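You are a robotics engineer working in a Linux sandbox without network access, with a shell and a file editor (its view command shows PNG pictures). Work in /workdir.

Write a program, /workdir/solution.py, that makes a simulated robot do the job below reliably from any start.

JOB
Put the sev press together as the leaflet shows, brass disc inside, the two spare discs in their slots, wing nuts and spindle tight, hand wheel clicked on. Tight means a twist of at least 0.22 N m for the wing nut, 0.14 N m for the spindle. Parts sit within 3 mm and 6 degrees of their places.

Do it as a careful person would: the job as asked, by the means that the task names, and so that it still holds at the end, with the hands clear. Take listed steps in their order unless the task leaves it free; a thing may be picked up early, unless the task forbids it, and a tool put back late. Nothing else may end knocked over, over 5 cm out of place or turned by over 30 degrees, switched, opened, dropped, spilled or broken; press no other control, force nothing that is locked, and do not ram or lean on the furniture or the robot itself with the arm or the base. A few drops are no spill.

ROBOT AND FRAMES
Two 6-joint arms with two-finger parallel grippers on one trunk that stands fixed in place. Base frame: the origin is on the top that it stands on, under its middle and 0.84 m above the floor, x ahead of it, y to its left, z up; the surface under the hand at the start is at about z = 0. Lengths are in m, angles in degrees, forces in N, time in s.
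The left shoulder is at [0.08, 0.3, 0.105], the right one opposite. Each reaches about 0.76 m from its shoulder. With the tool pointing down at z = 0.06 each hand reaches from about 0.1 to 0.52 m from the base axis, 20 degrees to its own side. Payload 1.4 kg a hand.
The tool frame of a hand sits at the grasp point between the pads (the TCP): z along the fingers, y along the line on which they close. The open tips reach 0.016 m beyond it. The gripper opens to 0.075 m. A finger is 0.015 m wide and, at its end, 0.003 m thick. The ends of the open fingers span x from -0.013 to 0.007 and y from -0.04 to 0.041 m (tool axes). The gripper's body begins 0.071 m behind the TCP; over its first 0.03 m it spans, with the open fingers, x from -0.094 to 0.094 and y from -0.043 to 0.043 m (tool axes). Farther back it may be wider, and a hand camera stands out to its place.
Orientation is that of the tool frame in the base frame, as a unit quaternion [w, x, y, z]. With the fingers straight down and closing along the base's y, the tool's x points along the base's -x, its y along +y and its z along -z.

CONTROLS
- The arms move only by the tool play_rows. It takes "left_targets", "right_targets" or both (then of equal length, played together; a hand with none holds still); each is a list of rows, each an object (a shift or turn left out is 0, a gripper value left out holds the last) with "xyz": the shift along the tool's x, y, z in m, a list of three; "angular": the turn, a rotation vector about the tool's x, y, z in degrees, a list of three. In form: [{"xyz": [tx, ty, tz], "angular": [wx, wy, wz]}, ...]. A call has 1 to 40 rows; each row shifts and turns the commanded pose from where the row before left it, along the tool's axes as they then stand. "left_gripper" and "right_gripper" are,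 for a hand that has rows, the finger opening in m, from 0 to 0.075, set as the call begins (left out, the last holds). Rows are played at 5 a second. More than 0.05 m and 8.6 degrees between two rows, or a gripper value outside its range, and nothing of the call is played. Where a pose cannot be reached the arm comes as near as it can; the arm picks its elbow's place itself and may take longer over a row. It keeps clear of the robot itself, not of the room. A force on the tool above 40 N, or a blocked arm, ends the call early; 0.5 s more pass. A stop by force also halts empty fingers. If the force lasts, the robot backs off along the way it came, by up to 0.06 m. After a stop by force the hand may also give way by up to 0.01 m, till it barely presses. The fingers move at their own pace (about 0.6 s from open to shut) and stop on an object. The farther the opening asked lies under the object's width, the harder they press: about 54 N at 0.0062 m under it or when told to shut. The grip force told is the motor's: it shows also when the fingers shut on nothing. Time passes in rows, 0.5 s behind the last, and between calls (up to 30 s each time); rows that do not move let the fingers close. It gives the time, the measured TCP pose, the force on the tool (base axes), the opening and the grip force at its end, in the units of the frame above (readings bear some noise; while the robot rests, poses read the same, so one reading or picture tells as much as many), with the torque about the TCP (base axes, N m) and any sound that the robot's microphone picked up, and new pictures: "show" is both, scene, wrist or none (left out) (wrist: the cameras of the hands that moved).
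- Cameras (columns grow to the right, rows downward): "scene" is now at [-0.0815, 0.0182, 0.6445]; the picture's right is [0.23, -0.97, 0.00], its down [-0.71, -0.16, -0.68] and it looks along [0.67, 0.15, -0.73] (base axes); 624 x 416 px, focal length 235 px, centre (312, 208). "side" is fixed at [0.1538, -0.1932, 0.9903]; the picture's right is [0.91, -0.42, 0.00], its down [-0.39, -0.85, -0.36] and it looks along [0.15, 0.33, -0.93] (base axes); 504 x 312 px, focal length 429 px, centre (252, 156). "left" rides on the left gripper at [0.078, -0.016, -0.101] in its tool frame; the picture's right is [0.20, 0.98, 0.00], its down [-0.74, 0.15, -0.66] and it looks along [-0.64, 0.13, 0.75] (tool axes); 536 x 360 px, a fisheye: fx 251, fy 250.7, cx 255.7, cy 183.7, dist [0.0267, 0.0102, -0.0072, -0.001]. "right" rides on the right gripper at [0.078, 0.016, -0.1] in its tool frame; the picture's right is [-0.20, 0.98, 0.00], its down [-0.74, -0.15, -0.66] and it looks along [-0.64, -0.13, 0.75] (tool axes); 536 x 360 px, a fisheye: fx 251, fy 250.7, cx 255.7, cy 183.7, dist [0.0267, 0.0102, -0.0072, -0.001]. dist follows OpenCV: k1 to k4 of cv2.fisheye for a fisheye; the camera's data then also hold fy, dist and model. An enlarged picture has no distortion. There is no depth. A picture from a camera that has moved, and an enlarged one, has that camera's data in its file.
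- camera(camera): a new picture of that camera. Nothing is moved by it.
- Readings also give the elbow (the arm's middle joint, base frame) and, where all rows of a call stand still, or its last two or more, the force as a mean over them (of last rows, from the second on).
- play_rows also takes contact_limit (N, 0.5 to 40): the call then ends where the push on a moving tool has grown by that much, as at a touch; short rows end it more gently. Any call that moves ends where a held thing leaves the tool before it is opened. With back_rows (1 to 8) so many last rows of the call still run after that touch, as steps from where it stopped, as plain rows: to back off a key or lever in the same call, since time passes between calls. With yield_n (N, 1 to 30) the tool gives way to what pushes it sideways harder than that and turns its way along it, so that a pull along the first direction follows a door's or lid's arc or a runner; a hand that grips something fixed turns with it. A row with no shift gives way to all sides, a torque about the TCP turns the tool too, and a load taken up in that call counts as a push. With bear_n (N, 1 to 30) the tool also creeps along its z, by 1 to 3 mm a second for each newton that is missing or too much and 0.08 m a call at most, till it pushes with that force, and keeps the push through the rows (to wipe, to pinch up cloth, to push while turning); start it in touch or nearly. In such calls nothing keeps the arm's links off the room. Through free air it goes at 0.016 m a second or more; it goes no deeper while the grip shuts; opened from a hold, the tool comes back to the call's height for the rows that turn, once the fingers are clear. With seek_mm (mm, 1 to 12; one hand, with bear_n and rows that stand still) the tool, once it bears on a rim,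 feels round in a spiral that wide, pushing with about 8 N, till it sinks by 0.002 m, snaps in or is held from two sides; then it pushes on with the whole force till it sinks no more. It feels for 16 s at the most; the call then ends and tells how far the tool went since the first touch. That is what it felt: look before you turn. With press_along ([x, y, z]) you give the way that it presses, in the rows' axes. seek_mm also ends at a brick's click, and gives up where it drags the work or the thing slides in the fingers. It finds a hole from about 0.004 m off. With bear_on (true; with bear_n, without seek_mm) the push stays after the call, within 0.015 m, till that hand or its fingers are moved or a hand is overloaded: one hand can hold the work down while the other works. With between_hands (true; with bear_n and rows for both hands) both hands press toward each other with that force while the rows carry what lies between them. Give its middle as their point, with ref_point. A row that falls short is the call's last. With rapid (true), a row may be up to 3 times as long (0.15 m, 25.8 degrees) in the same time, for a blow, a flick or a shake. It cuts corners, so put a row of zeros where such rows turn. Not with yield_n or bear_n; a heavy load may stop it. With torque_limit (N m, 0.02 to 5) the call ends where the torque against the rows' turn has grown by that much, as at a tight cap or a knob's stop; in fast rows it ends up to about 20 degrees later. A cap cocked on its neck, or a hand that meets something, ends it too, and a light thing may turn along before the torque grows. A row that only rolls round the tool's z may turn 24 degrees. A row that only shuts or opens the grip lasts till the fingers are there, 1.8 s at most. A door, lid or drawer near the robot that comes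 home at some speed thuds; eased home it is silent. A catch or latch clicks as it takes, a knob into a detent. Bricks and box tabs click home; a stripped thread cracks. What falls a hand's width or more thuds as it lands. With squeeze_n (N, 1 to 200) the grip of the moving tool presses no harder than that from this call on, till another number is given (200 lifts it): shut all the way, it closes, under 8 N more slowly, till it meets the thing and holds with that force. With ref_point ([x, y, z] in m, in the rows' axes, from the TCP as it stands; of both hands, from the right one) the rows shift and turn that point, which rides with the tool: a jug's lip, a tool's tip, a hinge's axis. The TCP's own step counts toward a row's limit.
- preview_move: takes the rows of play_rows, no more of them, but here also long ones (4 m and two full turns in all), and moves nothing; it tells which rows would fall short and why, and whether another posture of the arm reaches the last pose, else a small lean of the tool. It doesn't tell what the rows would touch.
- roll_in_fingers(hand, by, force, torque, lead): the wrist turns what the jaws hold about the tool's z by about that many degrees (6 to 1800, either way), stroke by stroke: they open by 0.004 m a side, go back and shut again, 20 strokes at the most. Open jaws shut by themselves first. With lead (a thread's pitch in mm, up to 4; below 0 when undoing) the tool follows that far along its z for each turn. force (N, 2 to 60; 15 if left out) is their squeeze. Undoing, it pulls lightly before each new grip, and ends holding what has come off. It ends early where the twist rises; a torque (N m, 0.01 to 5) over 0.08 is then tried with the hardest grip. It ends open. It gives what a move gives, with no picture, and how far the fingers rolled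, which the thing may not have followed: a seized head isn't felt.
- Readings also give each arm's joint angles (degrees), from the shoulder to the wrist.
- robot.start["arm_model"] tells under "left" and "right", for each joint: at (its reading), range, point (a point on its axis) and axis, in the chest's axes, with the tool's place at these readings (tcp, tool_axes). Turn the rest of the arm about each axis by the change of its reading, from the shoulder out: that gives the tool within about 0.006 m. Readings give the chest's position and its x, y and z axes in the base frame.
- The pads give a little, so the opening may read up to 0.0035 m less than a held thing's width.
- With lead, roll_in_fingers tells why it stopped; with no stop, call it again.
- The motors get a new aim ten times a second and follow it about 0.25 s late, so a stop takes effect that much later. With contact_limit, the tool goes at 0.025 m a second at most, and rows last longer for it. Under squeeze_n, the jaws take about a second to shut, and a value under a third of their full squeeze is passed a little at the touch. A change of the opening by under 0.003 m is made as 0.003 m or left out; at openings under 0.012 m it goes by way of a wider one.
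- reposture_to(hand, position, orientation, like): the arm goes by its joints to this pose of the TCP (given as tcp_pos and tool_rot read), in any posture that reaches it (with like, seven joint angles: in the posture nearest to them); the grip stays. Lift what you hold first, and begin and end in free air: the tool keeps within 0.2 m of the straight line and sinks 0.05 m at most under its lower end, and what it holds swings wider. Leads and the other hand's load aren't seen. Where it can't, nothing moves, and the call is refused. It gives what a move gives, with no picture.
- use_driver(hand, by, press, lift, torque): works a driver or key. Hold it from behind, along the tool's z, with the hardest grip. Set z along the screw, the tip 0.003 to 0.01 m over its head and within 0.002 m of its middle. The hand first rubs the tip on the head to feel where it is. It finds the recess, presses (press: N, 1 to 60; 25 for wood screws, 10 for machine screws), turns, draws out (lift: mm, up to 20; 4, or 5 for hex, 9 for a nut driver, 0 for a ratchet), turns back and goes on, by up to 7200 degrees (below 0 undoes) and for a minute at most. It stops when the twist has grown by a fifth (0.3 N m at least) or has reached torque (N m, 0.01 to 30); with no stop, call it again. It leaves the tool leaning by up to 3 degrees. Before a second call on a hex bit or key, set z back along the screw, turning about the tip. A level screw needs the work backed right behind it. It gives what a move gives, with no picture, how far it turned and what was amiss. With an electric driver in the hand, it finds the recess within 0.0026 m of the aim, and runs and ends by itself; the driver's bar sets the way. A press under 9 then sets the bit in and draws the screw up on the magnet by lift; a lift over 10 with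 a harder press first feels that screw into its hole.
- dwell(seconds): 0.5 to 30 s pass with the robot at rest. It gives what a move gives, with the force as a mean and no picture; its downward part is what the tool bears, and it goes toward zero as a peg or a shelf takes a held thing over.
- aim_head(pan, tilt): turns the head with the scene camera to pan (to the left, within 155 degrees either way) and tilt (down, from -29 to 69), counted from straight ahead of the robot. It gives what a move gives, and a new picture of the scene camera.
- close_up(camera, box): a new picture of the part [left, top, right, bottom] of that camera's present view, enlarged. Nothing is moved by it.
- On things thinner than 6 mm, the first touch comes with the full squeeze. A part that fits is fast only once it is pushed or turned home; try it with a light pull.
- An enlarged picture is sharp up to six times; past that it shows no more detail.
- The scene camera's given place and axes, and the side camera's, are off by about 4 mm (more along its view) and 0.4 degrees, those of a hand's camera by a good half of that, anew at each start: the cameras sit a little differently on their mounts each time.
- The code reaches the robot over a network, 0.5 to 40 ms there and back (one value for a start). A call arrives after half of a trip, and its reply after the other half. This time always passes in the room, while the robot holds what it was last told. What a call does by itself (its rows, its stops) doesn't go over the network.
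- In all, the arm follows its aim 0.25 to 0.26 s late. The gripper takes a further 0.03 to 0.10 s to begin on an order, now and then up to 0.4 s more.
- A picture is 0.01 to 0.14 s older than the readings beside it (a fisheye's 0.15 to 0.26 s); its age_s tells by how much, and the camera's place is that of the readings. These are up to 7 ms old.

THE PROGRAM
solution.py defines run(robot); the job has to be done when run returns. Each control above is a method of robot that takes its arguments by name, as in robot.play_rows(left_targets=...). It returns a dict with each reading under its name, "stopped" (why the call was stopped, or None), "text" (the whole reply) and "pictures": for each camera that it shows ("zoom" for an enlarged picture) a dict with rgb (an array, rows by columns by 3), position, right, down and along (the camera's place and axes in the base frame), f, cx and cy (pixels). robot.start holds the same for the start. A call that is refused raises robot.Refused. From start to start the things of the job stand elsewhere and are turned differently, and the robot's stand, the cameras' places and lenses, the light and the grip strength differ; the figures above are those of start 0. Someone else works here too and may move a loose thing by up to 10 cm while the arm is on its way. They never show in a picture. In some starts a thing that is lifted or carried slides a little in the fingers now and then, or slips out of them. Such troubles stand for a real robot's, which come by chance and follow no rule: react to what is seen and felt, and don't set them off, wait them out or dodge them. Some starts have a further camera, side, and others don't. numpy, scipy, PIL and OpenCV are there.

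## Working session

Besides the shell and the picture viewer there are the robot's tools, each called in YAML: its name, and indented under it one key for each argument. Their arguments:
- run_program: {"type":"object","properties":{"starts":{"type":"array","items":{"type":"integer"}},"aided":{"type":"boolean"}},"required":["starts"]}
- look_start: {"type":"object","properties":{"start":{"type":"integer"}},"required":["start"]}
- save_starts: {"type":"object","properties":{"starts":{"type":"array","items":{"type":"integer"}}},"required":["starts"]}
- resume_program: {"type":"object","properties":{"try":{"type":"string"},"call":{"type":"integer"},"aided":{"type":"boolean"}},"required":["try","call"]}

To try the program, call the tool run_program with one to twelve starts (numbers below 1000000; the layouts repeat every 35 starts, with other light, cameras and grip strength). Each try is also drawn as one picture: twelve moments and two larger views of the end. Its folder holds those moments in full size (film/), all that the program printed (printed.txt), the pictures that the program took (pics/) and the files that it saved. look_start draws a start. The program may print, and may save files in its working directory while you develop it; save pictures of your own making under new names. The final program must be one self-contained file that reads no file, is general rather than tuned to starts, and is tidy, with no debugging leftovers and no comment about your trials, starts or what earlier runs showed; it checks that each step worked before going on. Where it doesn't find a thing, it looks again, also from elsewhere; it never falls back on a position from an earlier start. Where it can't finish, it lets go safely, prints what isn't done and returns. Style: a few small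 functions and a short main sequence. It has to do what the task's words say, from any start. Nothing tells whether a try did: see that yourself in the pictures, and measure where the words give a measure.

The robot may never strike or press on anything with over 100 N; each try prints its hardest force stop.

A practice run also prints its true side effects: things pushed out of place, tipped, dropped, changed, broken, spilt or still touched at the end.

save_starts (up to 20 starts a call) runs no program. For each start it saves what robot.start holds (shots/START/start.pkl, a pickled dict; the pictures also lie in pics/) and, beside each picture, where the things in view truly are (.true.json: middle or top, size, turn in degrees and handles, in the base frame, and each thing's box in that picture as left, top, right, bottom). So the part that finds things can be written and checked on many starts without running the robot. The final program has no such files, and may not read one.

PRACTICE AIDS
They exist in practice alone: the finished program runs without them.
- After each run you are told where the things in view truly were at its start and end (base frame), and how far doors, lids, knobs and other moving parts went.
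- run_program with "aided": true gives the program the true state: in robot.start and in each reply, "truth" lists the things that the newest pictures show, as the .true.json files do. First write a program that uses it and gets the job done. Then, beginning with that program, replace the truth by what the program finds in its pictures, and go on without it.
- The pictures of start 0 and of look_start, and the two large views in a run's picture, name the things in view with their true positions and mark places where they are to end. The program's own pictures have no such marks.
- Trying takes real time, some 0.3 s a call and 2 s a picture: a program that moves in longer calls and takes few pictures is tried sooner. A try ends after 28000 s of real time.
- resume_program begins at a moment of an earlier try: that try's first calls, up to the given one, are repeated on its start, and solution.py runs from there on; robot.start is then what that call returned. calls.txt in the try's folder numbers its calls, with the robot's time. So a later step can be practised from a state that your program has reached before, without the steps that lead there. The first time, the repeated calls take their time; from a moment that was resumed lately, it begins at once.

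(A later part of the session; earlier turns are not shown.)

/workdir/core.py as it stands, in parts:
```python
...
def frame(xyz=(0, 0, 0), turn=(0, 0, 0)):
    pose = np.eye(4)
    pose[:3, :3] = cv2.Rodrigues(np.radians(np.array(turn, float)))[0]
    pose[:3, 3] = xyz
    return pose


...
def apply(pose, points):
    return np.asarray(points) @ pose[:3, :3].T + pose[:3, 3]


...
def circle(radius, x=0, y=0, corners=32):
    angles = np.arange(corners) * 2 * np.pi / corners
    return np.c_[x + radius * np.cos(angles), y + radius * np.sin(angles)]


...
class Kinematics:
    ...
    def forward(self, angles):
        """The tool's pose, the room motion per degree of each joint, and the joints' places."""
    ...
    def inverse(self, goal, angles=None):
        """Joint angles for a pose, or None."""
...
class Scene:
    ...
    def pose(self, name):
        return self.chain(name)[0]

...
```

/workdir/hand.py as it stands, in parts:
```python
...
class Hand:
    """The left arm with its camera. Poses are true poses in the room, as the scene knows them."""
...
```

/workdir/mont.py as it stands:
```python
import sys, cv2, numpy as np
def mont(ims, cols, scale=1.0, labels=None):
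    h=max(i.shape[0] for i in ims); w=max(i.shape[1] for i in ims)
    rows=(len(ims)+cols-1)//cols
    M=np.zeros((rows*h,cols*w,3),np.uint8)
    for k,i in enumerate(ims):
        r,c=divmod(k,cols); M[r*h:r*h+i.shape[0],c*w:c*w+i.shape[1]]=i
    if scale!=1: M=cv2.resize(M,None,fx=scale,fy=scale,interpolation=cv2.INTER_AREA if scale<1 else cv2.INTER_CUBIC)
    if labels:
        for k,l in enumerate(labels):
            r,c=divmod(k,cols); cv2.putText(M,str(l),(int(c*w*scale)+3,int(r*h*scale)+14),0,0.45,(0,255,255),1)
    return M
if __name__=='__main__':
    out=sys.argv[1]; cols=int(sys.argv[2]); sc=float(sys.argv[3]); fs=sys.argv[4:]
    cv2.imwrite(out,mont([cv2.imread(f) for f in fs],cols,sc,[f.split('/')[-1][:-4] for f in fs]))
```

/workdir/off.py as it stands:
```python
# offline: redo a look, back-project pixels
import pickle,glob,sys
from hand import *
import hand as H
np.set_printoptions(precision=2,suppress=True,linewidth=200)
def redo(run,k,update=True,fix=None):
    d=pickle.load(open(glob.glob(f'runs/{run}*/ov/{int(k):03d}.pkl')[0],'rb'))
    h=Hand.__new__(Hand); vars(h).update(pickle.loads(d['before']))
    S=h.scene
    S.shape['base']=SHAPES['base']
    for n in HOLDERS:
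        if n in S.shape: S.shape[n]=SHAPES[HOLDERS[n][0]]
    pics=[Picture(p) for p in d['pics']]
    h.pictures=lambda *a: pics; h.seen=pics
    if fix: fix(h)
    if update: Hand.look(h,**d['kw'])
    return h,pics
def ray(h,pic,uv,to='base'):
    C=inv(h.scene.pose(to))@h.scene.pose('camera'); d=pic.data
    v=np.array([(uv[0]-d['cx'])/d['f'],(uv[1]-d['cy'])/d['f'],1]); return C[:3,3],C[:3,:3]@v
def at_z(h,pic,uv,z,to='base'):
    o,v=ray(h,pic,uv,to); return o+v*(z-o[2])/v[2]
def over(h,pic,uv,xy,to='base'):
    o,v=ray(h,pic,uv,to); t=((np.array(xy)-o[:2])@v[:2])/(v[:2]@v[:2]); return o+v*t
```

```bash
cd /workdir; for s in 9 12 5; do grep ===== runs/014_start$s/trace.txt | tr '\n' ' '; stat -c '%y' runs/014_start$s/ov/001.jpg runs/014_start$s/trace.txt; done; sed -n '/== first spacer/,$p' runs/014_start12/trace.txt | cut -c1-200
```

```text
===== bowl 9 real 13 ===== star disc 40 real 54 ===== ribbon disc 73 real 99 ===== first spacer 104 real 139 ===== second spacer 151 real 212 ===== cradle 182 real 262 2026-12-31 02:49:12.263997611 +0000
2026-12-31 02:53:29.018280858 +0000
===== bowl 9 real 12 ===== star disc 41 real 57 ===== ribbon disc 79 real 110 ===== first spacer 115 real 156 ===== second spacer 148 real 203 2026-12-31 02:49:12.261577161 +0000
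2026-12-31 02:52:32.653034792 +0000
===== bowl 9 real 13 ===== star disc 41 real 56 ===== ribbon disc 74 real 105 ===== first spacer 112 real 155 ===== second spacer 208 real 323 ===== cradle 241 real 371 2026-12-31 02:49:12.047247514 +0000
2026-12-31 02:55:18.153131113 +0000
===== first spacer 115 real 156
#116 t102 travel n16 tool [-41.9 244.3 105.2 -0.4 141.4 -0.2] miss [-1.2 -0.5 2.1] w35.3/0 F[1.2 1.2 1.0] Tz-0.02 
   look 23 first spacer fit 0.81 base 0.68 at [-35.9 244.9 8.1 0.1 -0.1 30.0] 
#119 t103 pick n3 tool [-40.6 245.0 70.8 0.2 142.0 0.0] miss [0.9 0.2 0.6] w35.3/0 F[0.3 0.9 1.8] Tz-0.02 
   look 24 first spacer fit 0.72 base 0.69 at [-36.0 244.8 8.2 0.0 -0.1 30.0] 
#122 t104 settle n1 tool [-40.9 245.0 67.9 -0.1 142.0 -0.3] miss [0.5 0.1 0.8] w35.3/0 F[0.7 -0.2 0.8] Tz0.01 
#123 t105 settle n1 tool [-41.7 244.3 65.7 -0.1 142.0 -0.3] miss [-0.3 -0.6 -0.9] w35.3/0 F[0.1 0.8 0.3] Tz0.05 
#124 t106 pick n2 tool [-41.4 246.2 58.5 -0.0 142.0 -0.1] miss [0.1 1.4 0.2] w35.3/0 F[0.1 0.1 0.1] Tz0.02 
#125 t106 settle n1 tool [-40.2 245.4 58.0 0.1 142.0 0.1] miss [1.3 0.3 -0.3] w35.3/0 F[0.2 0.3 -0.6] Tz-0.02 
#126 t107 settle n1 tool [-41.3 244.8 57.7 0.1 142.2 -0.1] miss [-0.0 -0.1 -0.5] w35.3/0 F[1.3 0.5 -0.1] Tz0.01 
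#127 t110 pick n0 tool [-42.4 244.4 57.1 0.1 142.0 0.5] miss  w19.3/29 F[0.5 -0.2 0.0] Tz-0.03 
   look 25 first spacer fit 0.79 base 0.72 at [-35.9 244.9 8.5 1.4 -0.2 30.0] inhand [-1.7 -0.0 -0.5 -0.7 0.2 0.7]
#130 t111 pick n4 first spacer [-36.7 244.4 50.8 1.5 0.2 30.1] miss [-0.4 -0.3 -2.6] w19.3/29 F[-0.9 -0.9 -1.7] Tz-0.02 
#131 t115 travel n15 first spacer [-2.1 -60.3 186.0 0.5 -0.2 0.1] miss [-2.3 1.3 -0.0] w19.3/29 F[-0.8 -0.5 -0.9] Tz0.03 
   look 26 first spacer fit 0.70 base 0.88 at [-1.8 -61.0 185.3 1.0 -1.0 -0.1] inhand [-2.3 -0.1 0.0 -0.9 -0.5 1.0]
#135 t116 settle n1 first spacer [0.3 -62.9 183.4 0.2 -0.4 -0.6] miss [0.5 -1.0 0.8] w19.3/29 F[-0.9 0.4 0.2] Tz0.0 
#136 t118 insert n4 first spacer [1.0 -62.1 159.2 0.1 -0.0 0.1] miss [1.0 -0.1 -0.3] w19.3/30 F[0.9 -0.5 0.7] Tz-0.02 
   look 27 first spacer fit 0.69 base 0.80 at [1.0 -61.9 159.0 0.3 -0.1 0.1] inhand [-2.3 -0.0 0.1 -1.0 -0.5 0.9]
#140 t118 settle n1 first spacer [0.3 -60.9 158.7 0.3 -0.1 0.1] miss [0.1 1.1 0.9] w19.3/29 F[1.0 0.5 0.7] Tz0.01 
#141 t119 settle n1 first spacer [0.3 -61.6 157.9 0.2 -0.2 0.1] miss [0.1 0.2 0.1] w19.3/29 F[-0.1 0.8 0.1] Tz-0.02 
#142 t121 feel_in n5 first spacer [0.6 -63.0 147.6 -0.2 0.1 0.2] miss [0.7 -0.8 0.1] w19.3/29 F[2.3 -1.9 1.4] Tz0.05 
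#143 t124 insert n14 first spacer [0.9 -63.8 43.5 -0.7 -0.0 0.2] miss [0.9 -1.3 2.5] w19.3/29 F[-1.0 0.7 1.8] Tz0.02 
#144 t125 let_go n1 first spacer [0.4 -64.5 43.7 -0.7 -0.0 0.2] miss [-0.5 -0.7 0.2] w19.3/29 F[0.5 -0.4 -1.2] Tz0.01 
#145 t126 let_go n0 first spacer [1.7 -66.0 44.6 -1.1 -0.3 0.2] miss  w27.3/0 F[0.5 -0.4 0.4] Tz-0.02 
#146 t128 let_go n4 tool [-4.6 -62.7 114.9 35.4 138.5 -15.5] miss [0.2 -1.4 -3.4] w27.3/0 F[0.4 -0.1 -1.0] Tz0.02 
   look 28 first spacer fit 0.14 base 0.78 at [-0.1 -61.9 20.8 -1.9 0.7 0.0] 
===== second spacer 148 real 203
#149 t132 travel n17 tool [-45.0 290.7 117.1 -12.1 140.2 4.3] miss [-4.4 -7.8 13.8] w35.3/0 F[-0.6 0.2 0.2] Tz0.03 stopped in row 18 (left hand): the arm was blocked; the commanded pose is now the mea
```

```bash
cd /workdir; sed -n '/== first spacer/,/== second/p' runs/014_start5/trace.txt | cut -c1-160 | awk 'NR<40 || NR>68'
```

```text
===== first spacer 112 real 155
#113 t100 travel n15 tool [-39.6 242.7 108.5 13.3 141.9 -5.1] miss [0.2 -0.9 5.3] w35.3/0 F[0.3 0.2 1.5] Tz0.0 
   look 23 first spacer fit 0.66 base 0.48 at [-33.8 242.6 8.1 0.0 0.1 19.6] 
#116 t102 pick n4 tool [-37.9 243.2 68.8 12.6 141.4 -4.6] miss [1.4 -0.2 -1.4] w35.3/0 F[0.1 -0.2 1.5] Tz0.02 
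   look 24 first spacer fit 0.76 base 0.21 at [-33.8 242.6 8.1 0.0 0.1 19.4] 
#119 t102 settle n1 tool [-38.9 244.0 66.7 12.8 141.5 -5.0] miss [0.1 0.4 -0.1] w35.3/0 F[-0.1 0.0 1.1] Tz-0.02 
#120 t103 pick n2 tool [-39.3 242.9 58.4 13.4 141.6 -4.5] miss [-0.0 -0.8 0.3] w35.3/0 F[-1.1 0.3 -0.1] Tz-0.01 
#121 t104 settle n1 tool [-39.7 243.8 57.3 13.4 141.6 -4.5] miss [-0.6 0.2 -0.9] w35.3/0 F[1.0 0.0 0.5] Tz0.0 
#122 t105 settle n1 tool [-39.8 243.6 57.3 13.4 141.6 -4.5] miss [-0.5 -0.2 -0.7] w35.3/0 F[0.2 0.2 -0.1] Tz0.02 
#123 t106 settle n1 tool [-39.7 243.9 56.8 13.2 141.7 -4.3] miss [-0.5 0.3 -1.2] w35.3/0 F[-0.9 -1.1 -2.0] Tz0.05 
#124 t106 settle n1 tool [-39.2 243.1 57.9 13.4 141.7 -4.5] miss [0.1 -0.5 -0.0] w35.3/0 F[-0.2 -0.5 -1.5] Tz0.0 
#125 t109 pick n0 tool [-39.1 243.8 57.8 13.2 141.8 -4.3] miss  w18.8/29 F[-0.1 -0.2 -0.2] Tz-0.02 
   look 25 first spacer fit 0.78 base 0.24 at [-34.3 242.8 8.6 0.3 0.5 19.3] inhand [-0.5 -0.0 -0.7 0.1 0.3 -0.0]
#128 t110 pick n4 first spacer [-35.7 242.2 51.8 0.2 0.7 19.5] miss [-1.1 -0.5 -1.8] w18.8/28 F[-0.3 -0.6 -1.4] Tz-0.02 
#129 t114 travel n15 first spacer [-0.2 -62.0 186.4 0.1 -0.1 -0.5] miss [-0.3 -0.1 0.4] w18.7/28 F[-2.6 2.0 -2.3] Tz-0.03 
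   look 26 first spacer fit 0.76 base 0.33 at [1.8 -63.5 186.7 0.1 -1.0 -0.6] inhand [-1.1 -0.0 -0.2 0.2 -0.4 -0.1]
#133 t115 settle n1 first spacer [1.6 -62.7 185.6 0.1 -0.5 0.2] miss [1.1 -0.4 2.6] w18.7/29 F[-0.3 0.8 -0.9] Tz-0.02 
#134 t116 settle n1 first spacer [-0.2 -61.1 178.1 0.6 -0.0 0.1] miss [-0.3 0.6 -4.5] w18.7/28 F[0.5 -1.0 1.8] Tz-0.03 
#135 t117 settle n1 first spacer [-0.2 -61.6 183.0 0.3 -0.3 0.1] miss [-0.4 0.4 1.8] w18.7/30 F[0.0 1.3 -0.3] Tz0.0 
#136 t118 insert n4 first spacer [-0.2 -62.2 159.6 0.0 0.4 0.2] miss [0.2 -0.3 0.1] w18.7/28 F[1.5 -1.5 1.8] Tz0.01 
   look 27 first spacer fit 0.79 base 0.24 at [-0.1 -62.5 159.9 0.3 0.4 0.0] inhand [-1.1 -0.0 -0.2 0.2 -0.4 0.1]
#140 t119 settle n1 first spacer [0.0 -62.2 157.1 0.4 0.5 0.1] miss [0.2 -0.2 -0.8] w18.7/28 F[1.3 -1.8 0.7] Tz-0.01 
#141 t120 feel_in n4 first spacer [1.0 -64.4 151.4 -1.1 -0.4 -0.0] miss [0.8 -1.3 3.8] w18.7/28 F[2.3 -2.1 1.7] Tz0.0 
#142 t121 feel_in n1 first spacer [1.4 -63.8 150.7 -1.3 -0.5 0.1] miss [2.6 -3.2 3.1] w18.7/29 F[0.6 -0.9 -1.2] Tz0.02 
#143 t122 feel_in n1 first spacer [0.3 -64.7 150.6 -1.6 -0.7 -0.1] miss [3.4 -5.9 2.9] w18.7/29 F[1.9 -1.7 0.5] Tz-0.01 
#144 t122 feel_in n1 first spacer [0.7 -64.0 150.8 -1.8 -0.9 -0.1] miss [4.0 -5.8 3.1] w18.7/29 F[3.1 -2.9 1.5] Tz-0.01 
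#145 t123 feel_in n1 first spacer [0.7 -64.1 150.6 -1.8 -0.9 -0.1] miss [4.6 -5.9 2.9] w18.7/29 F[1.0 -1.8 0.9] Tz0.02 
#146 t124 feel_in n1 first spacer [-0.2 -64.7 151.3 -2.0 -0.8 -0.1] miss [5.3 -6.3 3.5] w18.7/28 F[1.7 -1.0 -0.5] Tz0.01 
#147 t125 feel_in n1 first spacer [0.2 -64.5 151.2 -2.0 -0.8 -0.1] miss [4.8 -6.2 3.5] w18.7/29 F[0.2 -0.3 -0.3] Tz0.01 
#148 t125 feel_in n1 first spacer [-0.1 -64.7 151.2 -2.0 -0.8 -0.1] miss [5.0 -6.3 3.5] w18.7/29 F[1.2 -1.5 0.4] Tz0.0 
#149 t126 feel_in n1 first spacer [-0.0 -64.7 151.2 -2.0 -0.8 -0.1] miss [5.4 -6.2 3.5] w18.7/29 F[0.9 -0.4 -0.7] Tz-0.01 
#150 t127 feel_in n1 first spacer [0.3 -64.4 151.2 -2.0 -0.8 0.0] miss [4.6 -6.1 3.5] w18.7/28 F[0.8 -1.6 -0.8] Tz-0.02 
#151 t128 feel_in n1 first spacer [-0.0 -64.6 151.3 -2.0 -0.8 0.0] miss [5.9 -6.1 3.6] w18.7/28 F[1.5 -1.6 0.8] Tz0.0 
#152 t128 feel_in n1 first spacer [0.0 -64.6 151.3 -2.0 -0.8 -0.1] miss [5.3 -6.2 3.6] w18.7/29 F[1.1 -1.0 0.5] Tz-0.02 
#153 t129 feel_in n1 first spacer [1.0 -63.7 151.4 -1.9 -0.8 0.2] miss [5.8 -5.3 3.7] w18.7/29 F[-0.1 0.7 -1.4] Tz0.01 
#154 t130 feel_in n1 first spacer [-0.2 -64.7 151.7 -2.0 -0.9 0.0] miss [5.9 -6.1 3.9] w18.7/29 F[2.0 -1.9 0.0] Tz0.0 
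#155 t130 feel_in n1 first spacer [0.4 -64.2 151.5 -2.0 -0.9 0.0] miss [4.7 -5.9 3.7] w18.7/29 F[1.1 -1.3 0.3] Tz0.0 
#156 t131 feel_in n1 first spacer [-0.2 -64.8 151.7 -2.0 -0.9 0.0] miss [5.7 -6.3 3.9] w18.7/29 F[1.9 -1.8 -0.7] Tz-0.02 
#157 t132 feel_in n1 first spacer [-0.1 -64.8 151.7 -2.0 -0.9 0.0] miss [5.8 -6.2 3.9] w18.7/29 F[1.4 -1.7 -0.5] Tz-0.01 
#189 t154 feel_in n1 first spacer [0.4 -63.5 155.1 -1.9 -1.4 -0.1] miss [5.7 -5.0 7.4] w18.7/28 F[-0.2 -1.3 2.1] Tz0.01 
#190 t155 feel_in n1 first spacer [0.1 -63.6 155.0 -1.9 -1.4 -0.1] miss [5.7 -5.2 7.3] w18.7/28 F[0.8 -0.8 2.4] Tz-0.02 
#191 t156 feel_in n1 first spacer [0.8 -63.0 155.2 -1.8 -1.5 0.0] miss [5.1 -4.8 7.5] w18.7/29 F[0.8 -1.5 3.0] Tz-0.01 
#192 t156 feel_in n1 first spacer [0.2 -63.6 155.0 -1.8 -1.5 -0.1] miss [5.6 -5.2 7.3] w18.7/28 F[0.7 -0.5 3.3] Tz0.03 
#193 t157 feel_in n1 first spacer [-0.0 -63.6 154.9 -1.8 -1.6 0.1] miss [5.4 -5.3 7.2] w18.7/28 F[-1.5 2.9 -0.4] Tz-0.02 
#194 t158 feel_in n1 first spacer [0.8 -62.8 155.0 -1.5 -1.4 0.3] miss [4.3 -4.9 7.2] w18.7/29 F[-0.9 1.6 0.7] Tz0.02 
#195 t159 feel_in n1 first spacer [-0.0 -63.6 155.1 -1.6 -1.5 0.1] miss [5.5 -5.4 7.3] w18.7/28 F[1.2 -0.3 1.9] Tz-0.03 
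#196 t159 feel_in n1 first spacer [0.0 -63.5 155.0 -1.6 -1.5 0.1] miss [5.0 -5.1 7.2] w18.7/29 F[-0.1 -0.1 1.2] Tz-0.03 
#197 t160 insert n3 first spacer [-0.3 -61.7 157.9 0.2 -0.1 0.2] miss [-0.5 0.0 -1.6] w18.7/28 F[-1.0 0.1 -1.2] Tz0.03 
   look 29 first spacer fit 0.77 base 0.29 at [-0.2 -62.0 157.5 0.3 -0.5 0.1] inhand [-1.2 -0.0 -0.0 0.3 -0.4 0.2]
#201 t162 feel_in n5 first spacer [1.2 -64.1 152.4 -0.4 -0.5 0.2] miss [1.1 -1.7 4.9] w18.7/28 F[0.1 -1.7 -0.8] Tz0.03 
#202 t163 feel_in n1 first spacer [1.1 -63.7 148.7 -0.3 -0.2 0.2] miss [2.9 -3.7 1.1] w18.7/28 F[1.7 -1.9 -0.2] Tz0.0 
#203 t166 insert n14 first spacer [-0.1 -63.9 43.3 -0.4 0.1 0.1] miss [0.2 -1.6 2.3] w18.7/28 F[0.0 -0.5 0.7] Tz0.0 
#204 t167 let_go n1 first spacer [-0.5 -64.4 43.4 -0.4 0.1 0.1] miss [-0.3 -0.6 0.1] w18.7/28 F[-0.1 1.0 -0.4] Tz0.03 
#205 t168 let_go n0 first spacer [-0.4 -64.5 43.3 -0.4 0.1 0.1] miss  w27.7/0 F[0.3 -0.1 -0.1] Tz0.03 
#206 t170 let_go n4 tool [-6.2 -61.2 114.6 36.7 138.6 -12.6] miss [-0.3 -0.2 -3.1] w27.7/0 F[-0.5 -0.7 -0.6] Tz-0.04 
   look 30 first spacer fit 0.15 base 0.29 at [0.3 -61.5 22.4 -0.6 0.1 0.0] 
===== second spacer 208 real 323
```

```bash
cd /workdir; cat > t17.py <<'E'
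from off import *
import matplotlib
E
cat > t17.py <<'E'
from off import *
LOG,st=pickle.load(open('runs/013_start12/log2.pkl','rb'))
K=Kinematics(st); R=np.load('tmp/R.npy')
J=np.array([np.array(r['left_joint angles'])[[0,1,3,4,5,6]] for k,a,r in LOG]); J=(J+R[:,8:14])/2
idx=[i for i in range(7,len(R)) if i!=61]
U=np.array([R[i,2:8]-J[i-1] for i in idx]); D=np.array([J[i]-J[i-1] for i in idx])
im=np.full((700,1050,3),255,np.uint8)
for j in range(6):
    ox,oy=175+350*(j%3),175+350*(j//3); cv2.line(im,(ox-170,oy),(ox+170,oy),(200,)*3); cv2.line(im,(ox,oy-170),(ox,oy+170),(200,)*3); cv2.line(im,(ox-170,oy+170),(ox+170,oy-170),(200,)*3)
    for k,(u,d) in enumerate(zip(U[:,j],D[:,j])):
        if abs(u)<1.7: cv2.circle(im,(int(ox+u*100),int(oy-d*100)),2,(0,0,255) if idx[k]<61 else (255,0,0),-1)
cv2.imwrite('tmp/a.png',im)
res=np.zeros_like(U)
for j in range(6):
  for part in (np.array(idx)<61,np.array(idx)>61):
    best=min((np.mean((np.sign(U[part,j]-g)*np.maximum(abs(U[part,j]-g)-d,0)-D[part,j])**2),g,d) for g in np.arange(-.5,.5,.02) for d in np.arange(0,.6,.02))
    _,g,d=best; res[part,j]=np.sign(U[part,j]-g)*np.maximum(abs(U[part,j]-g)-d,0)-D[part,j]; print(j,np.sqrt(best[0]).round(2),round(g,2),round(d,2))
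def tcp(E): 
    out=[]
    for i,e in zip(idx,E): out.append((K.forward(J[i]+e)[0]-K.forward(J[i])[0])[:3,3])
    return np.array(out).std(0)
print('model',tcp(res),'naive',tcp(np.array([R[i,2:8]-R[i-1,2:8] for i in idx])-D))
E
python t17.py
```

```text
0 0.1 -0.18 0.14
0 0.11 -0.2 0.14
1 0.13 -0.06 0.3
1 0.15 0.02 0.24
2 0.13 0.0 0.24
2 0.2 -0.18 0.36
3 0.14 -0.04 0.12
3 0.13 0.1 0.22
4 0.12 -0.04 0.2
4 0.13 -0.08 0.24
5 0.13 -0.08 0.14
5 0.15 -0.16 0.12
model [0.5  0.47 0.61] naive [0.83 0.61 0.97]
```

View /workdir/tmp/a.png

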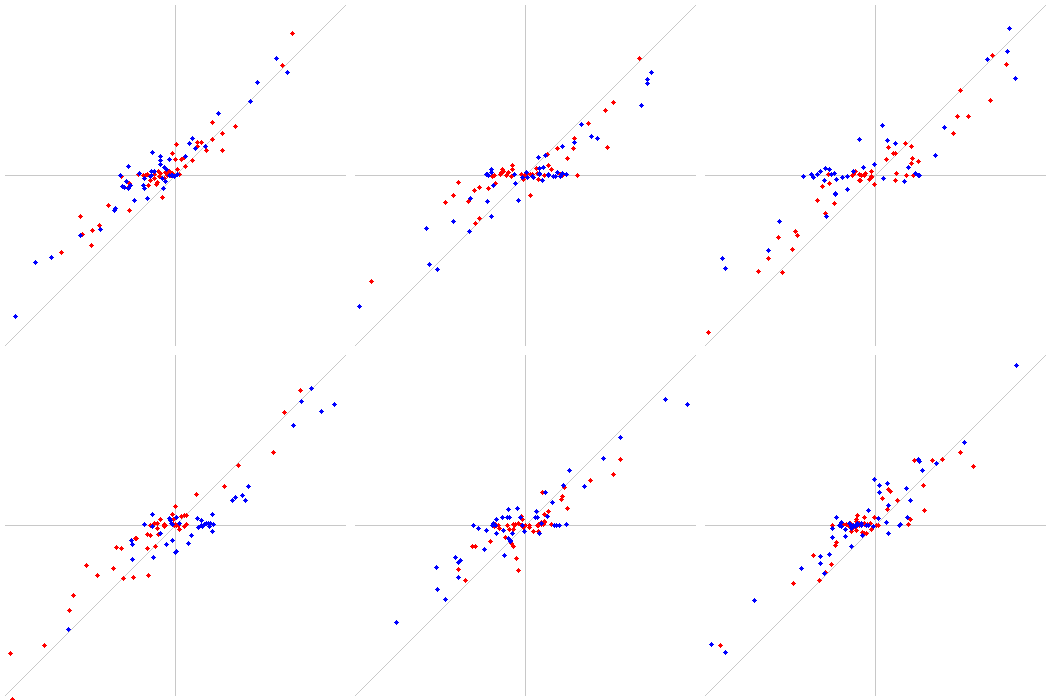

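```bash
cd /workdir; python - <<'E'
import cv2,numpy as np
from mont import mont
import glob
a=cv2.imread(sorted(glob.glob('runs/014_start12/film/*'))[-1])[20:330,60:460]; a=cv2.resize(a,None,fx=1.73,fy=1.73,interpolation=cv2.INTER_CUBIC)
b=cv2.imread('runs/014_start12/ov/028.jpg'); c=cv2.imread('runs/014_start12/ov/027.jpg')
top=np.hstack([a[:536,:536],b]); cv2.imwrite('tmp/a.png',np.vstack([top,c]))
E
```

```text
(no output)
```

View /workdir/tmp/a.png

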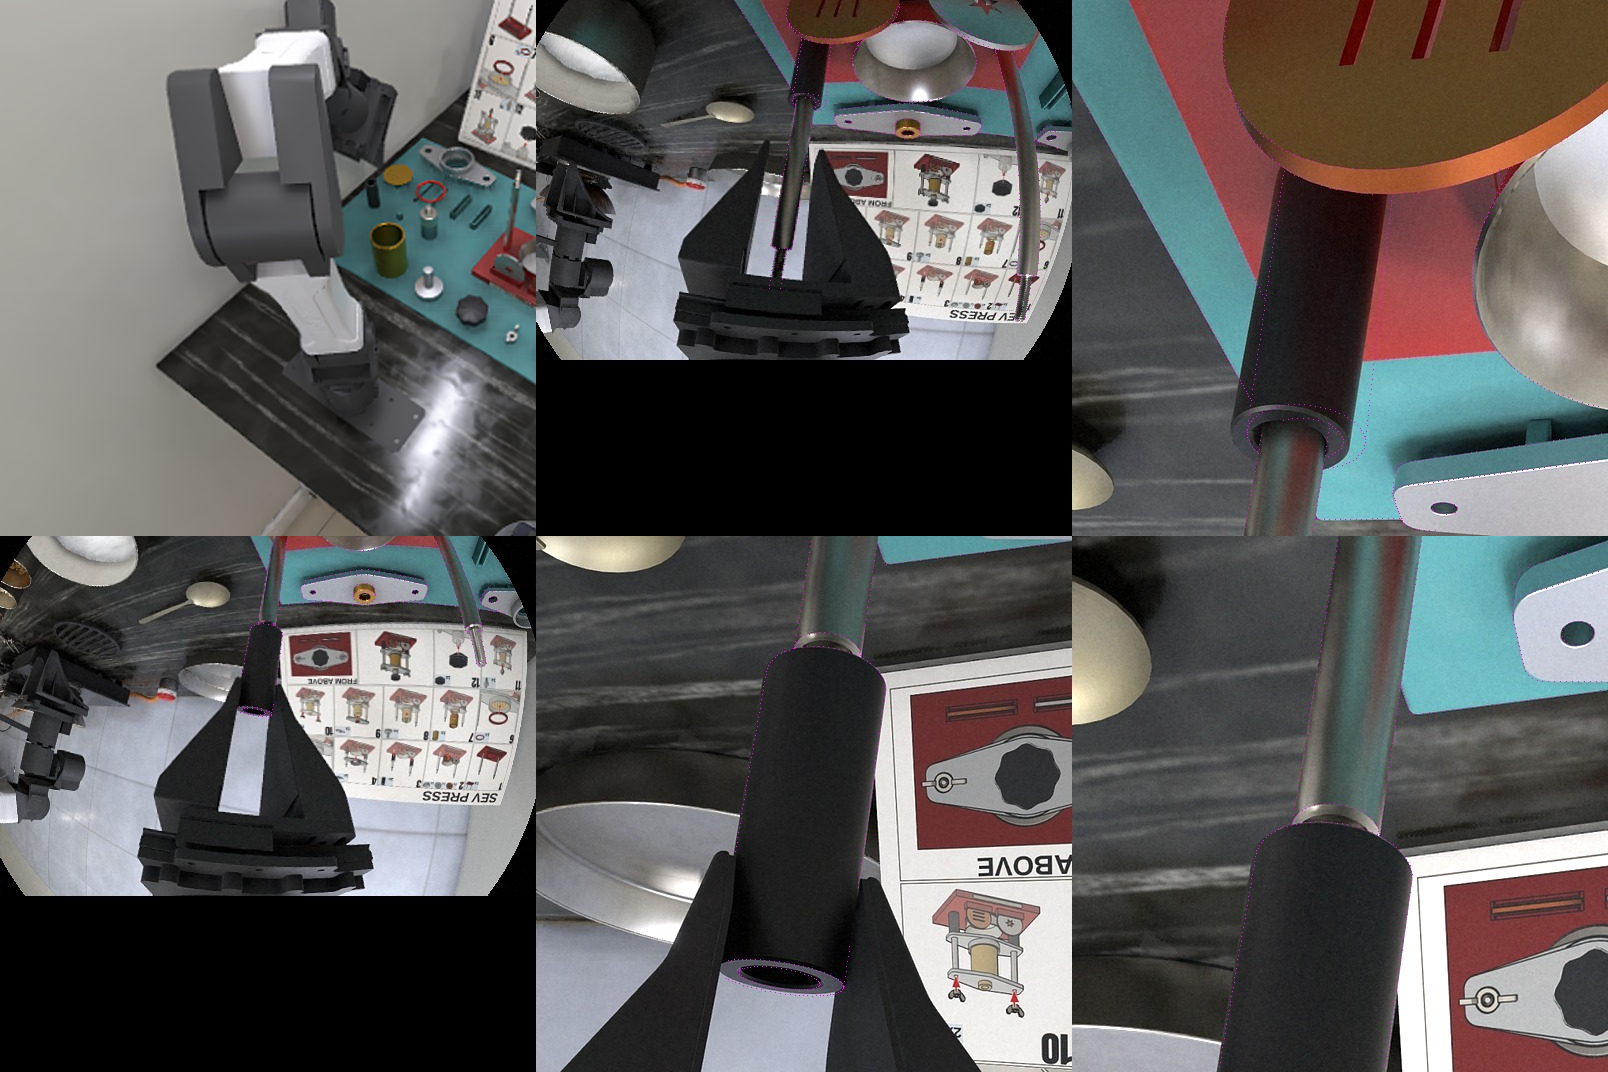

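```bash
cd /workdir; cut -c1-150 runs/014_start12/looks.txt | sed 's/  */ /g'; cat > t18.py <<'E'
from off import *
import dbg; Hand.look=dbg._look
h,p=redo('014_start12',28); S=h.scene; K=S.kinematics
G=S.pose('base')@frame((-45.0,290.7,117.1),(-12.1,140.2,4.3))
for P in (G,frame((4.4,7.8,-13.8))@G):
    q=K.inverse(P); print(q, q-S.offsets); print(apply(inv(S.pose('mat')),K.forward(q)[2]))
print(K.range.T)
E
python t18.py
```

```text
look 1 t=0 d=[-1.32 0.92 0.19 0.57 -0.65 1.77] basse:74 bowwl:72 brasc:76 brige:82 crale:66 firer:91 matat:76 ribsc:81 rinng:86 secer:90 spile:67 
look 2 t=4 d=[-0.04 -0.26 0.02 0.41 -0.08 0.55] barel:85 basse:72 bowwl:85 brasc:83 brige:81 crale:63 firer:83 matat:58 pison:82 ribsc:52 rinng:84 
look 3 t=6 d=[ 0.42 -0.04 -0.46 -0.32 0.03 -0.35] barel:93 basse:69 brasc:80 brige:64 crale:65 firut:83 firer:91 matat:81 pison:79 ribsc:70 rinng:86 
look 4 t=8 d=[-0.63 -0. -0.11 -0.35 0.12 -0.11] basse:74 brige:87 crale:83 firut:75 matat:98 ribsc:70 secut:68 stasc:80 wheel:98
look 5 t=12 d=[ 0.98 -1.1 0.19 0.61 0.08 0.27] barel:85 bowwl:81 brasc:56 crale:81 firer:82 matat:79 ribsc:57 rinng:86 secer:89 spile:80 stasc:55
look 6 t=14 d=[-0.55 0.12 -0.28 0.21 -0.28 -0.3 ] barel:89 bowwl:77 crale:78 firer:84 matat:78 ribsc:67 rinng:86 spile:87
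look 7 t=19 d=[ 0.71 0.32 0.3 -0.09 -0.05 0.14] barel:90 bowwl:31 crale:79 firer:82 matat:97 ribsc:75 rinng:88 spile:86
look 8 t=26 d=[-0.94 -0.7 0.32 0.23 0.34 0.34] basse:58 bowwl:29 brige:86 firut:69 matat:96 pison:77 secut:70 wheel:90
look 9 t=29 d=[ 0.61 -0.54 -0.54 -0.02 0.28 -0.16] basse:69 bowwl:28 brige:86 firut:66 matat:96 pison:70 secut:73 wheel:87
look 10 t=35 d=[ 0.31 -0.78 0.62 -0.03 0.06 -0.04] basse:74 bowwl:78 brige:82 firut:69 matat:99 pison:69 secut:73 wheel:90
look 11 t=40 d=[ 0.15 0.75 -0.02 -0.18 -0.07 -0.03] basse:68 bowwl:98 brasc:73 brige:88 crale:76 firer:91 matat:69 ribsc:78 rinng:85 secer:89 spile:6
look 12 t=42 d=[-0.17 0. -0.11 0.05 0.07 0.03] basse:70 bowwl:87 brasc:67 brige:87 crale:77 firer:92 matat:63 ribsc:75 rinng:83 secer:85 spile:6
look 13 t=50 d=[-0.12 -0.5 0.05 -0.05 -0.02 0.1 ] basse:70 bowwl:79 brasc:68 brige:89 crale:85 firer:91 matat:58 ribsc:72 rinng:84 secer:91 spile:6
look 14 t=56 d=[-0.76 -0.26 -0.03 0.01 0.23 -0.05] basse:71 bowwl:83 brige:75 crale:53 firut:69 matat:92 pison:96 secut:78 stasc:91 wheel:87
look 15 t=59 d=[ 0.54 0.09 0.22 0.12 0.13 -0.09] basse:72 bowwl:87 brige:78 firut:73 matat:89 pison:85 secut:76 stasc:92 wheel:88
look 16 t=68 d=[ 0.2 -0.26 1.14 0.19 0.08 -0.09] basse:70 bowwl:82 brige:82 firut:72 matat:97 secut:80 stasc:77 wheel:90
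look 17 t=72 d=[ 0.71 0.35 0.37 -0.06 0.03 0.04] basse:66 bowwl:75 brasc:74 brige:82 crale:73 firer:94 matat:64 ribsc:87 rinng:85 secer:90 spile:6
look 18 t=74 d=[-0.79 0.32 -0.66 0.25 -0.14 -0.28] basse:62 bowwl:87 brasc:72 brige:87 crale:87 firer:91 matat:57 ribsc:81 rinng:86 secer:87 spile:6
look 19 t=81 d=[ 0.17 -0.1 0.11 -0.1 0.22 0.18] basse:63 bowwl:74 brasc:74 brige:87 crale:80 firer:93 matat:56 ribsc:82 rinng:83 secer:88 spile:6
look 20 t=87 d=[ 0.84 -0.24 0.06 -0.02 0.22 -0.26] basse:69 bowwl:83 brige:87 firut:73 matat:98 ribsc:92 secut:76 stasc:59 wheel:79
look 21 t=89 d=[-0.04 0.18 -0.15 -0.2 0.06 0.19] basse:71 bowwl:88 brige:89 firut:75 matat:94 ribsc:96 secut:72 stasc:68 wheel:87
look 22 t=97 d=[-1.13 -0.48 0.41 0.03 0.12 0.28] basse:75 bowwl:76 brige:89 firut:74 matat:94 ribsc:84 secut:73 stasc:43 wheel:86
look 23 t=102 d=[ 0.6 -0.51 -0.81 0.33 -0.1 -0.32] barel:92 basse:68 bowwl:85 brasc:90 brige:85 crale:75 firer:81 matat:36 rinng:83 secer:76 spile:
look 24 t=103 d=[ 0.47 -0.07 0.24 0.06 0.04 -0.23] barel:86 basse:69 bowwl:56 brasc:96 brige:74 crale:77 firer:72 matat:15 rinng:75 secer:81 spile:
look 25 t=110 d=[-0.03 -0.56 0.06 -0.04 -0. -0.02] barel:75 basse:72 bowwl:59 brasc:93 crale:73 firer:79 matat:13 rinng:74 secer:80 spile:60
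look 26 t=115 d=[ 0.43 -0.91 0.29 -0.38 0.31 0.42] basse:88 brige:84 crale:68 firer:70 matat:95
look 27 t=118 d=[ 0.25 -0.04 0.11 -0.09 0.07 0.14] basse:80 bowwl:68 brige:83 crale:79 firer:69 matat:96
look 28 t=128 d=[ 0.94 1.21 -0.2 -0.19 0.26 0.24] basse:78 bowwl:82 brige:87 crale:92 firer:14 matat:87 ribsc:92 stasc:32
[-40.18 -10.79 121.59  34.29  71.05 -24.74] [-40.04 -10.56 121.08  35.02  71.87 -22.47]
[[-314.52  108.01   63.85]
 [-299.42  120.92  104.82]
 [-337.79   88.37  363.97]
 [-147.69  251.44  333.87]
 [ -90.89  300.22  296.12]
 [ -93.35  282.89  246.07]]
[-40.84  -8.37 122.73  30.91  70.67 -25.31] [-40.69  -8.14 122.22  31.64  71.49 -23.04]
[[-314.52  108.01   63.85]
 [-299.57  121.1   104.82]
 [-329.3    95.39  365.87]
 [-142.85  259.06  320.23]
 [ -86.7   308.41  282.24]
 [ -88.97  290.75  232.3 ]]
[[-148.  -88.    2.  -88.    2. -118.]
 [ 173.  118.  175.   88.  178.  118.]]
```

```bash
cd /workdir; cat col.py; cat t7.py; cat t9.py; python - <<'E'
import json,glob
L=set()
for f in glob.glob('shots/*/pics/*scene*.true.json'):
    d=json.load(open(f)); d=d if isinstance(d,list) else d.get('things',d)
    for t in d:
        if t['name']=='press base': L.add((*[round(x*1000) for x in t['middle'][:2]],round(t['turn']+90) if 'turn' in t else str(t)))
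print(sorted(L,key=lambda a:a[1]))
E
```

```text
# offline reach / collision check of grasps (press frame, mm)
import pickle, json, sys
from geo import *
from kin import Arm, DOWN
g=pickle.load(open('tmp/ba.pkl','rb')); g=g if isinstance(g,dict) else g[0]
MOD=models(g)
def tool(p,yaw,lean,tilt=0,at=(0,0,0)):
    T=np.eye(4); T[:3,3]=p; T[:3,:3]=Rot.from_euler('ZXY',[yaw,tilt,-lean],degrees=True).as_matrix()@DOWN
    return T@frame(-np.array(at,float))
def box(x,y,z,n=6):
    return np.stack(np.meshgrid(*[np.linspace(a,b,max(2,int(abs(b-a)/n)+1)) for a,b in(x,y,z)]),-1).reshape(-1,3)
def ball(c,r):
    v=np.random.default_rng(0).normal(size=(120,3)); return c+r*v/np.linalg.norm(v,axis=1)[:,None]
def cloud(w):
    F=[]
    for z in np.arange(16,-63,-3):
        far=np.interp(-z,[-16,4,38,62],[-6,-20,-45,-75]); near=np.interp(-z,[-16,0,65],[7,8,20]); t=np.interp(-z,[-16,10,48,62],[2.5,8,24,28])
        for s in(1,-1): F.append(box((far,near),(s*w/2,s*(w/2+t)),(z,z),3))
    B=[box((-94,22),(s*w/2,s*(w/2+28)),(-72,-62),4) for s in(1,-1)]+[box((-94,6),(-43,43),(-92,-68),4)]
    B+=[np.c_[circle(31,-44,0,24),np.full(24,z)] for z in range(-200,-90,8)]+[ball(np.array([88,-18,-112]),21)]
    B+=[ball(np.array([-15,0,-135])*(1-f)+np.array([88,-18,-112])*f,7)[:20] for f in np.linspace(0,1,18)]
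    return np.concatenate(F),np.concatenate(B)
def dist(P,obs):
    best=(999,'')
    for name,model,T in obs:
        Q=apply(inv(T),P)
        for s in model:
            c=(s.low.mean(0)+s.high.mean(0))/2; r=np.linalg.norm(np.r_[s.low,s.high]-c,axis=1).max()
            q=Q[np.linalg.norm(Q-c,axis=1)<r+40]
            if not len(q): continue
            d=(q@s.planes[:,:3].T+s.planes[:,3]).max(1)
            for h in s.holes[:1]: d=np.maximum(d,-(q@h[:,:3].T+h[:,3])[:,np.abs(h[:,2])<.5].max(1))
            best=min(best,(round(float(d.min()),1),name))
    return best
KIT=dict(bowl=(-120,295,8),disc1=(42,135,8),disc2=(42,175,8),spacer1=(-35,300,8),spacer2=(-35,245,8),cradle=(115,235,16),brass=(37,305,16),ring=(37,235,16),barrel=(-120,195,8),piston=(-127,118,8),bridge=(115,5,16),nut1=(-127,-25,8),nut2=(-127,-75,8),spindle=(-35,185,9),wheel=(-127,42,8))
END=dict(bowl=(0,0,20),disc1=(-48,32,20),disc2=(-48,-32,20),spacer1=(0,-62,20),spacer2=(0,62,20),cradle=(0,0,70),brass=(0,0,76),ring=(0,0,79),barrel=(0,0,83),piston=(0,0,79),bridge=(0,0,154),nut1=(0,62,162),nut2=(0,-62,162),spindle=(0,0,143),wheel=(0,0,190))
ROOM=[('wall',[Solid(span(-400,500,365,400),-50,600)],np.eye(4)),('floor',[Solid(span(-400,500,-400,400),-50,8)],np.eye(4)),
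      ('leaflet',[Solid(span(185,195,0,360),0,200,top=span(240,250,0,360))],np.eye(4)),('flour',[cyl(80,0,70,0,-70,-235)],np.eye(4)),('base',MOD['base'],np.eye(4))]
def scene(name):
    obs=list(ROOM); done=True
    for n in KIT:
        if n==name: done=False; continue
        obs.append((n,MOD[n.rstrip('12')],frame(END[n],(0,0,90*n.startswith('disc'))) if done else frame(KIT[n])))
    return obs
LAYS=[]
for s in range(35):
    b=json.load(open(f'shots/{s}/pics/000_scene.true.json'))['things'][0]
    LAYS.append(frame((b["centre"][0]*1000,b["centre"][1]*1000,0),(0,0,b["yaw"]+90))@frame((7.6,0,0)))
ARM=Arm(pickle.load(open('shots/0/start.pkl','rb')),'left')
P=np.array([[*L[:2,3],np.degrees(np.arctan2(L[1,0],L[0,0]))] for L in LAYS])
EXT=[LAYS[i] for i in sorted({*P.argmin(0),*P.argmax(0),np.hypot(P[:,0]-60,P[:,1]-300).argmax()})]
def reach(T,lays=None):
    out=[]
    for L in lays or EXT:
        G=L@T; G[:3,3]/=1000; q,e=ARM.ik(G); m=ARM.margin(q); out.append((round(float(m.min()),1) if e<1e-4 else -99,int(m.argmin())+1))
    return min(out)
def check(name,T,w,skip=('floor',)):
    F,B=cloud(w); obs=scene(name)
    return dist(apply(T,F),[o for o in obs if o[0] not in skip]),dist(apply(T,B),obs),reach(T)
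if __name__=='__main__':
    print(P.round(0).T); print(ARM.rng.T)
from col import *
def table(name,gp,w,yaws,leans,hover,at=(0,0,8),extra=(8,5),final=0,tilt=0):
    print('=====',name)
    for lean in leans:
        for where in('pick','place'):
            row=[]
            for yaw in yaws:
                p=np.array((KIT if where=='pick' else END)[name],float)+gp+[0,0,final*(where=='place')]
                T=tool(p,yaw,lean,tilt,at); f,b,r=check(name,T,min(75,w+2*extra[where=='place']))
                up=frame((0,0,hover[where=='place']))@T; r=min(r,reach(up))
                c=min(f,b); row.append(f"{yaw}:{c[0]:.0f}{c[1][:5]}/r{r[0]:.0f}j{r[1]}"+('*' if c[0]>3 and r[0]>2 else ''))
            print(lean,where,' '.join(row))
if __name__=='__main__':
    Y=[-110,-90,-70,-50,-35,-20,0,20,40,60]
    table('spacer1',[0,0,44],20,Y,[25,35,42],(60,145),final=15)
    table('spacer2',[0,0,44],20,Y,[25,35,42],(60,145),final=15)
    table('cradle',[0,0,14],59.5,Y,[20,28,35],(60,118))
from t7 import *
Y=[-110,-90,-75,-60,-45,-20,0,20,40,60]
table('bridge',[0,0,14],26,Y,[18,24,30],(30,35),at=(0,0,11),extra=(7,4))
table('nut1',[0,0,6],14.4,Y,[20,26,32],(30,25),at=(0,0,11),extra=(7,4))
table('nut2',[0,0,6],14.4,Y,[20,26,32],(30,25),at=(0,0,11),extra=(7,4))
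table('spindle',[0,0,39],27.7,Y,[20,26,32],(45,40),at=(0,0,8),extra=(7,4))
table('wheel',[0,0,16],45,Y,[20,26,32],(45,25),at=(0,0,8),extra=(7,4))Traceback (most recent call last):
  File "<stdin>", line 6, in <module>
KeyError: 'middle'
```

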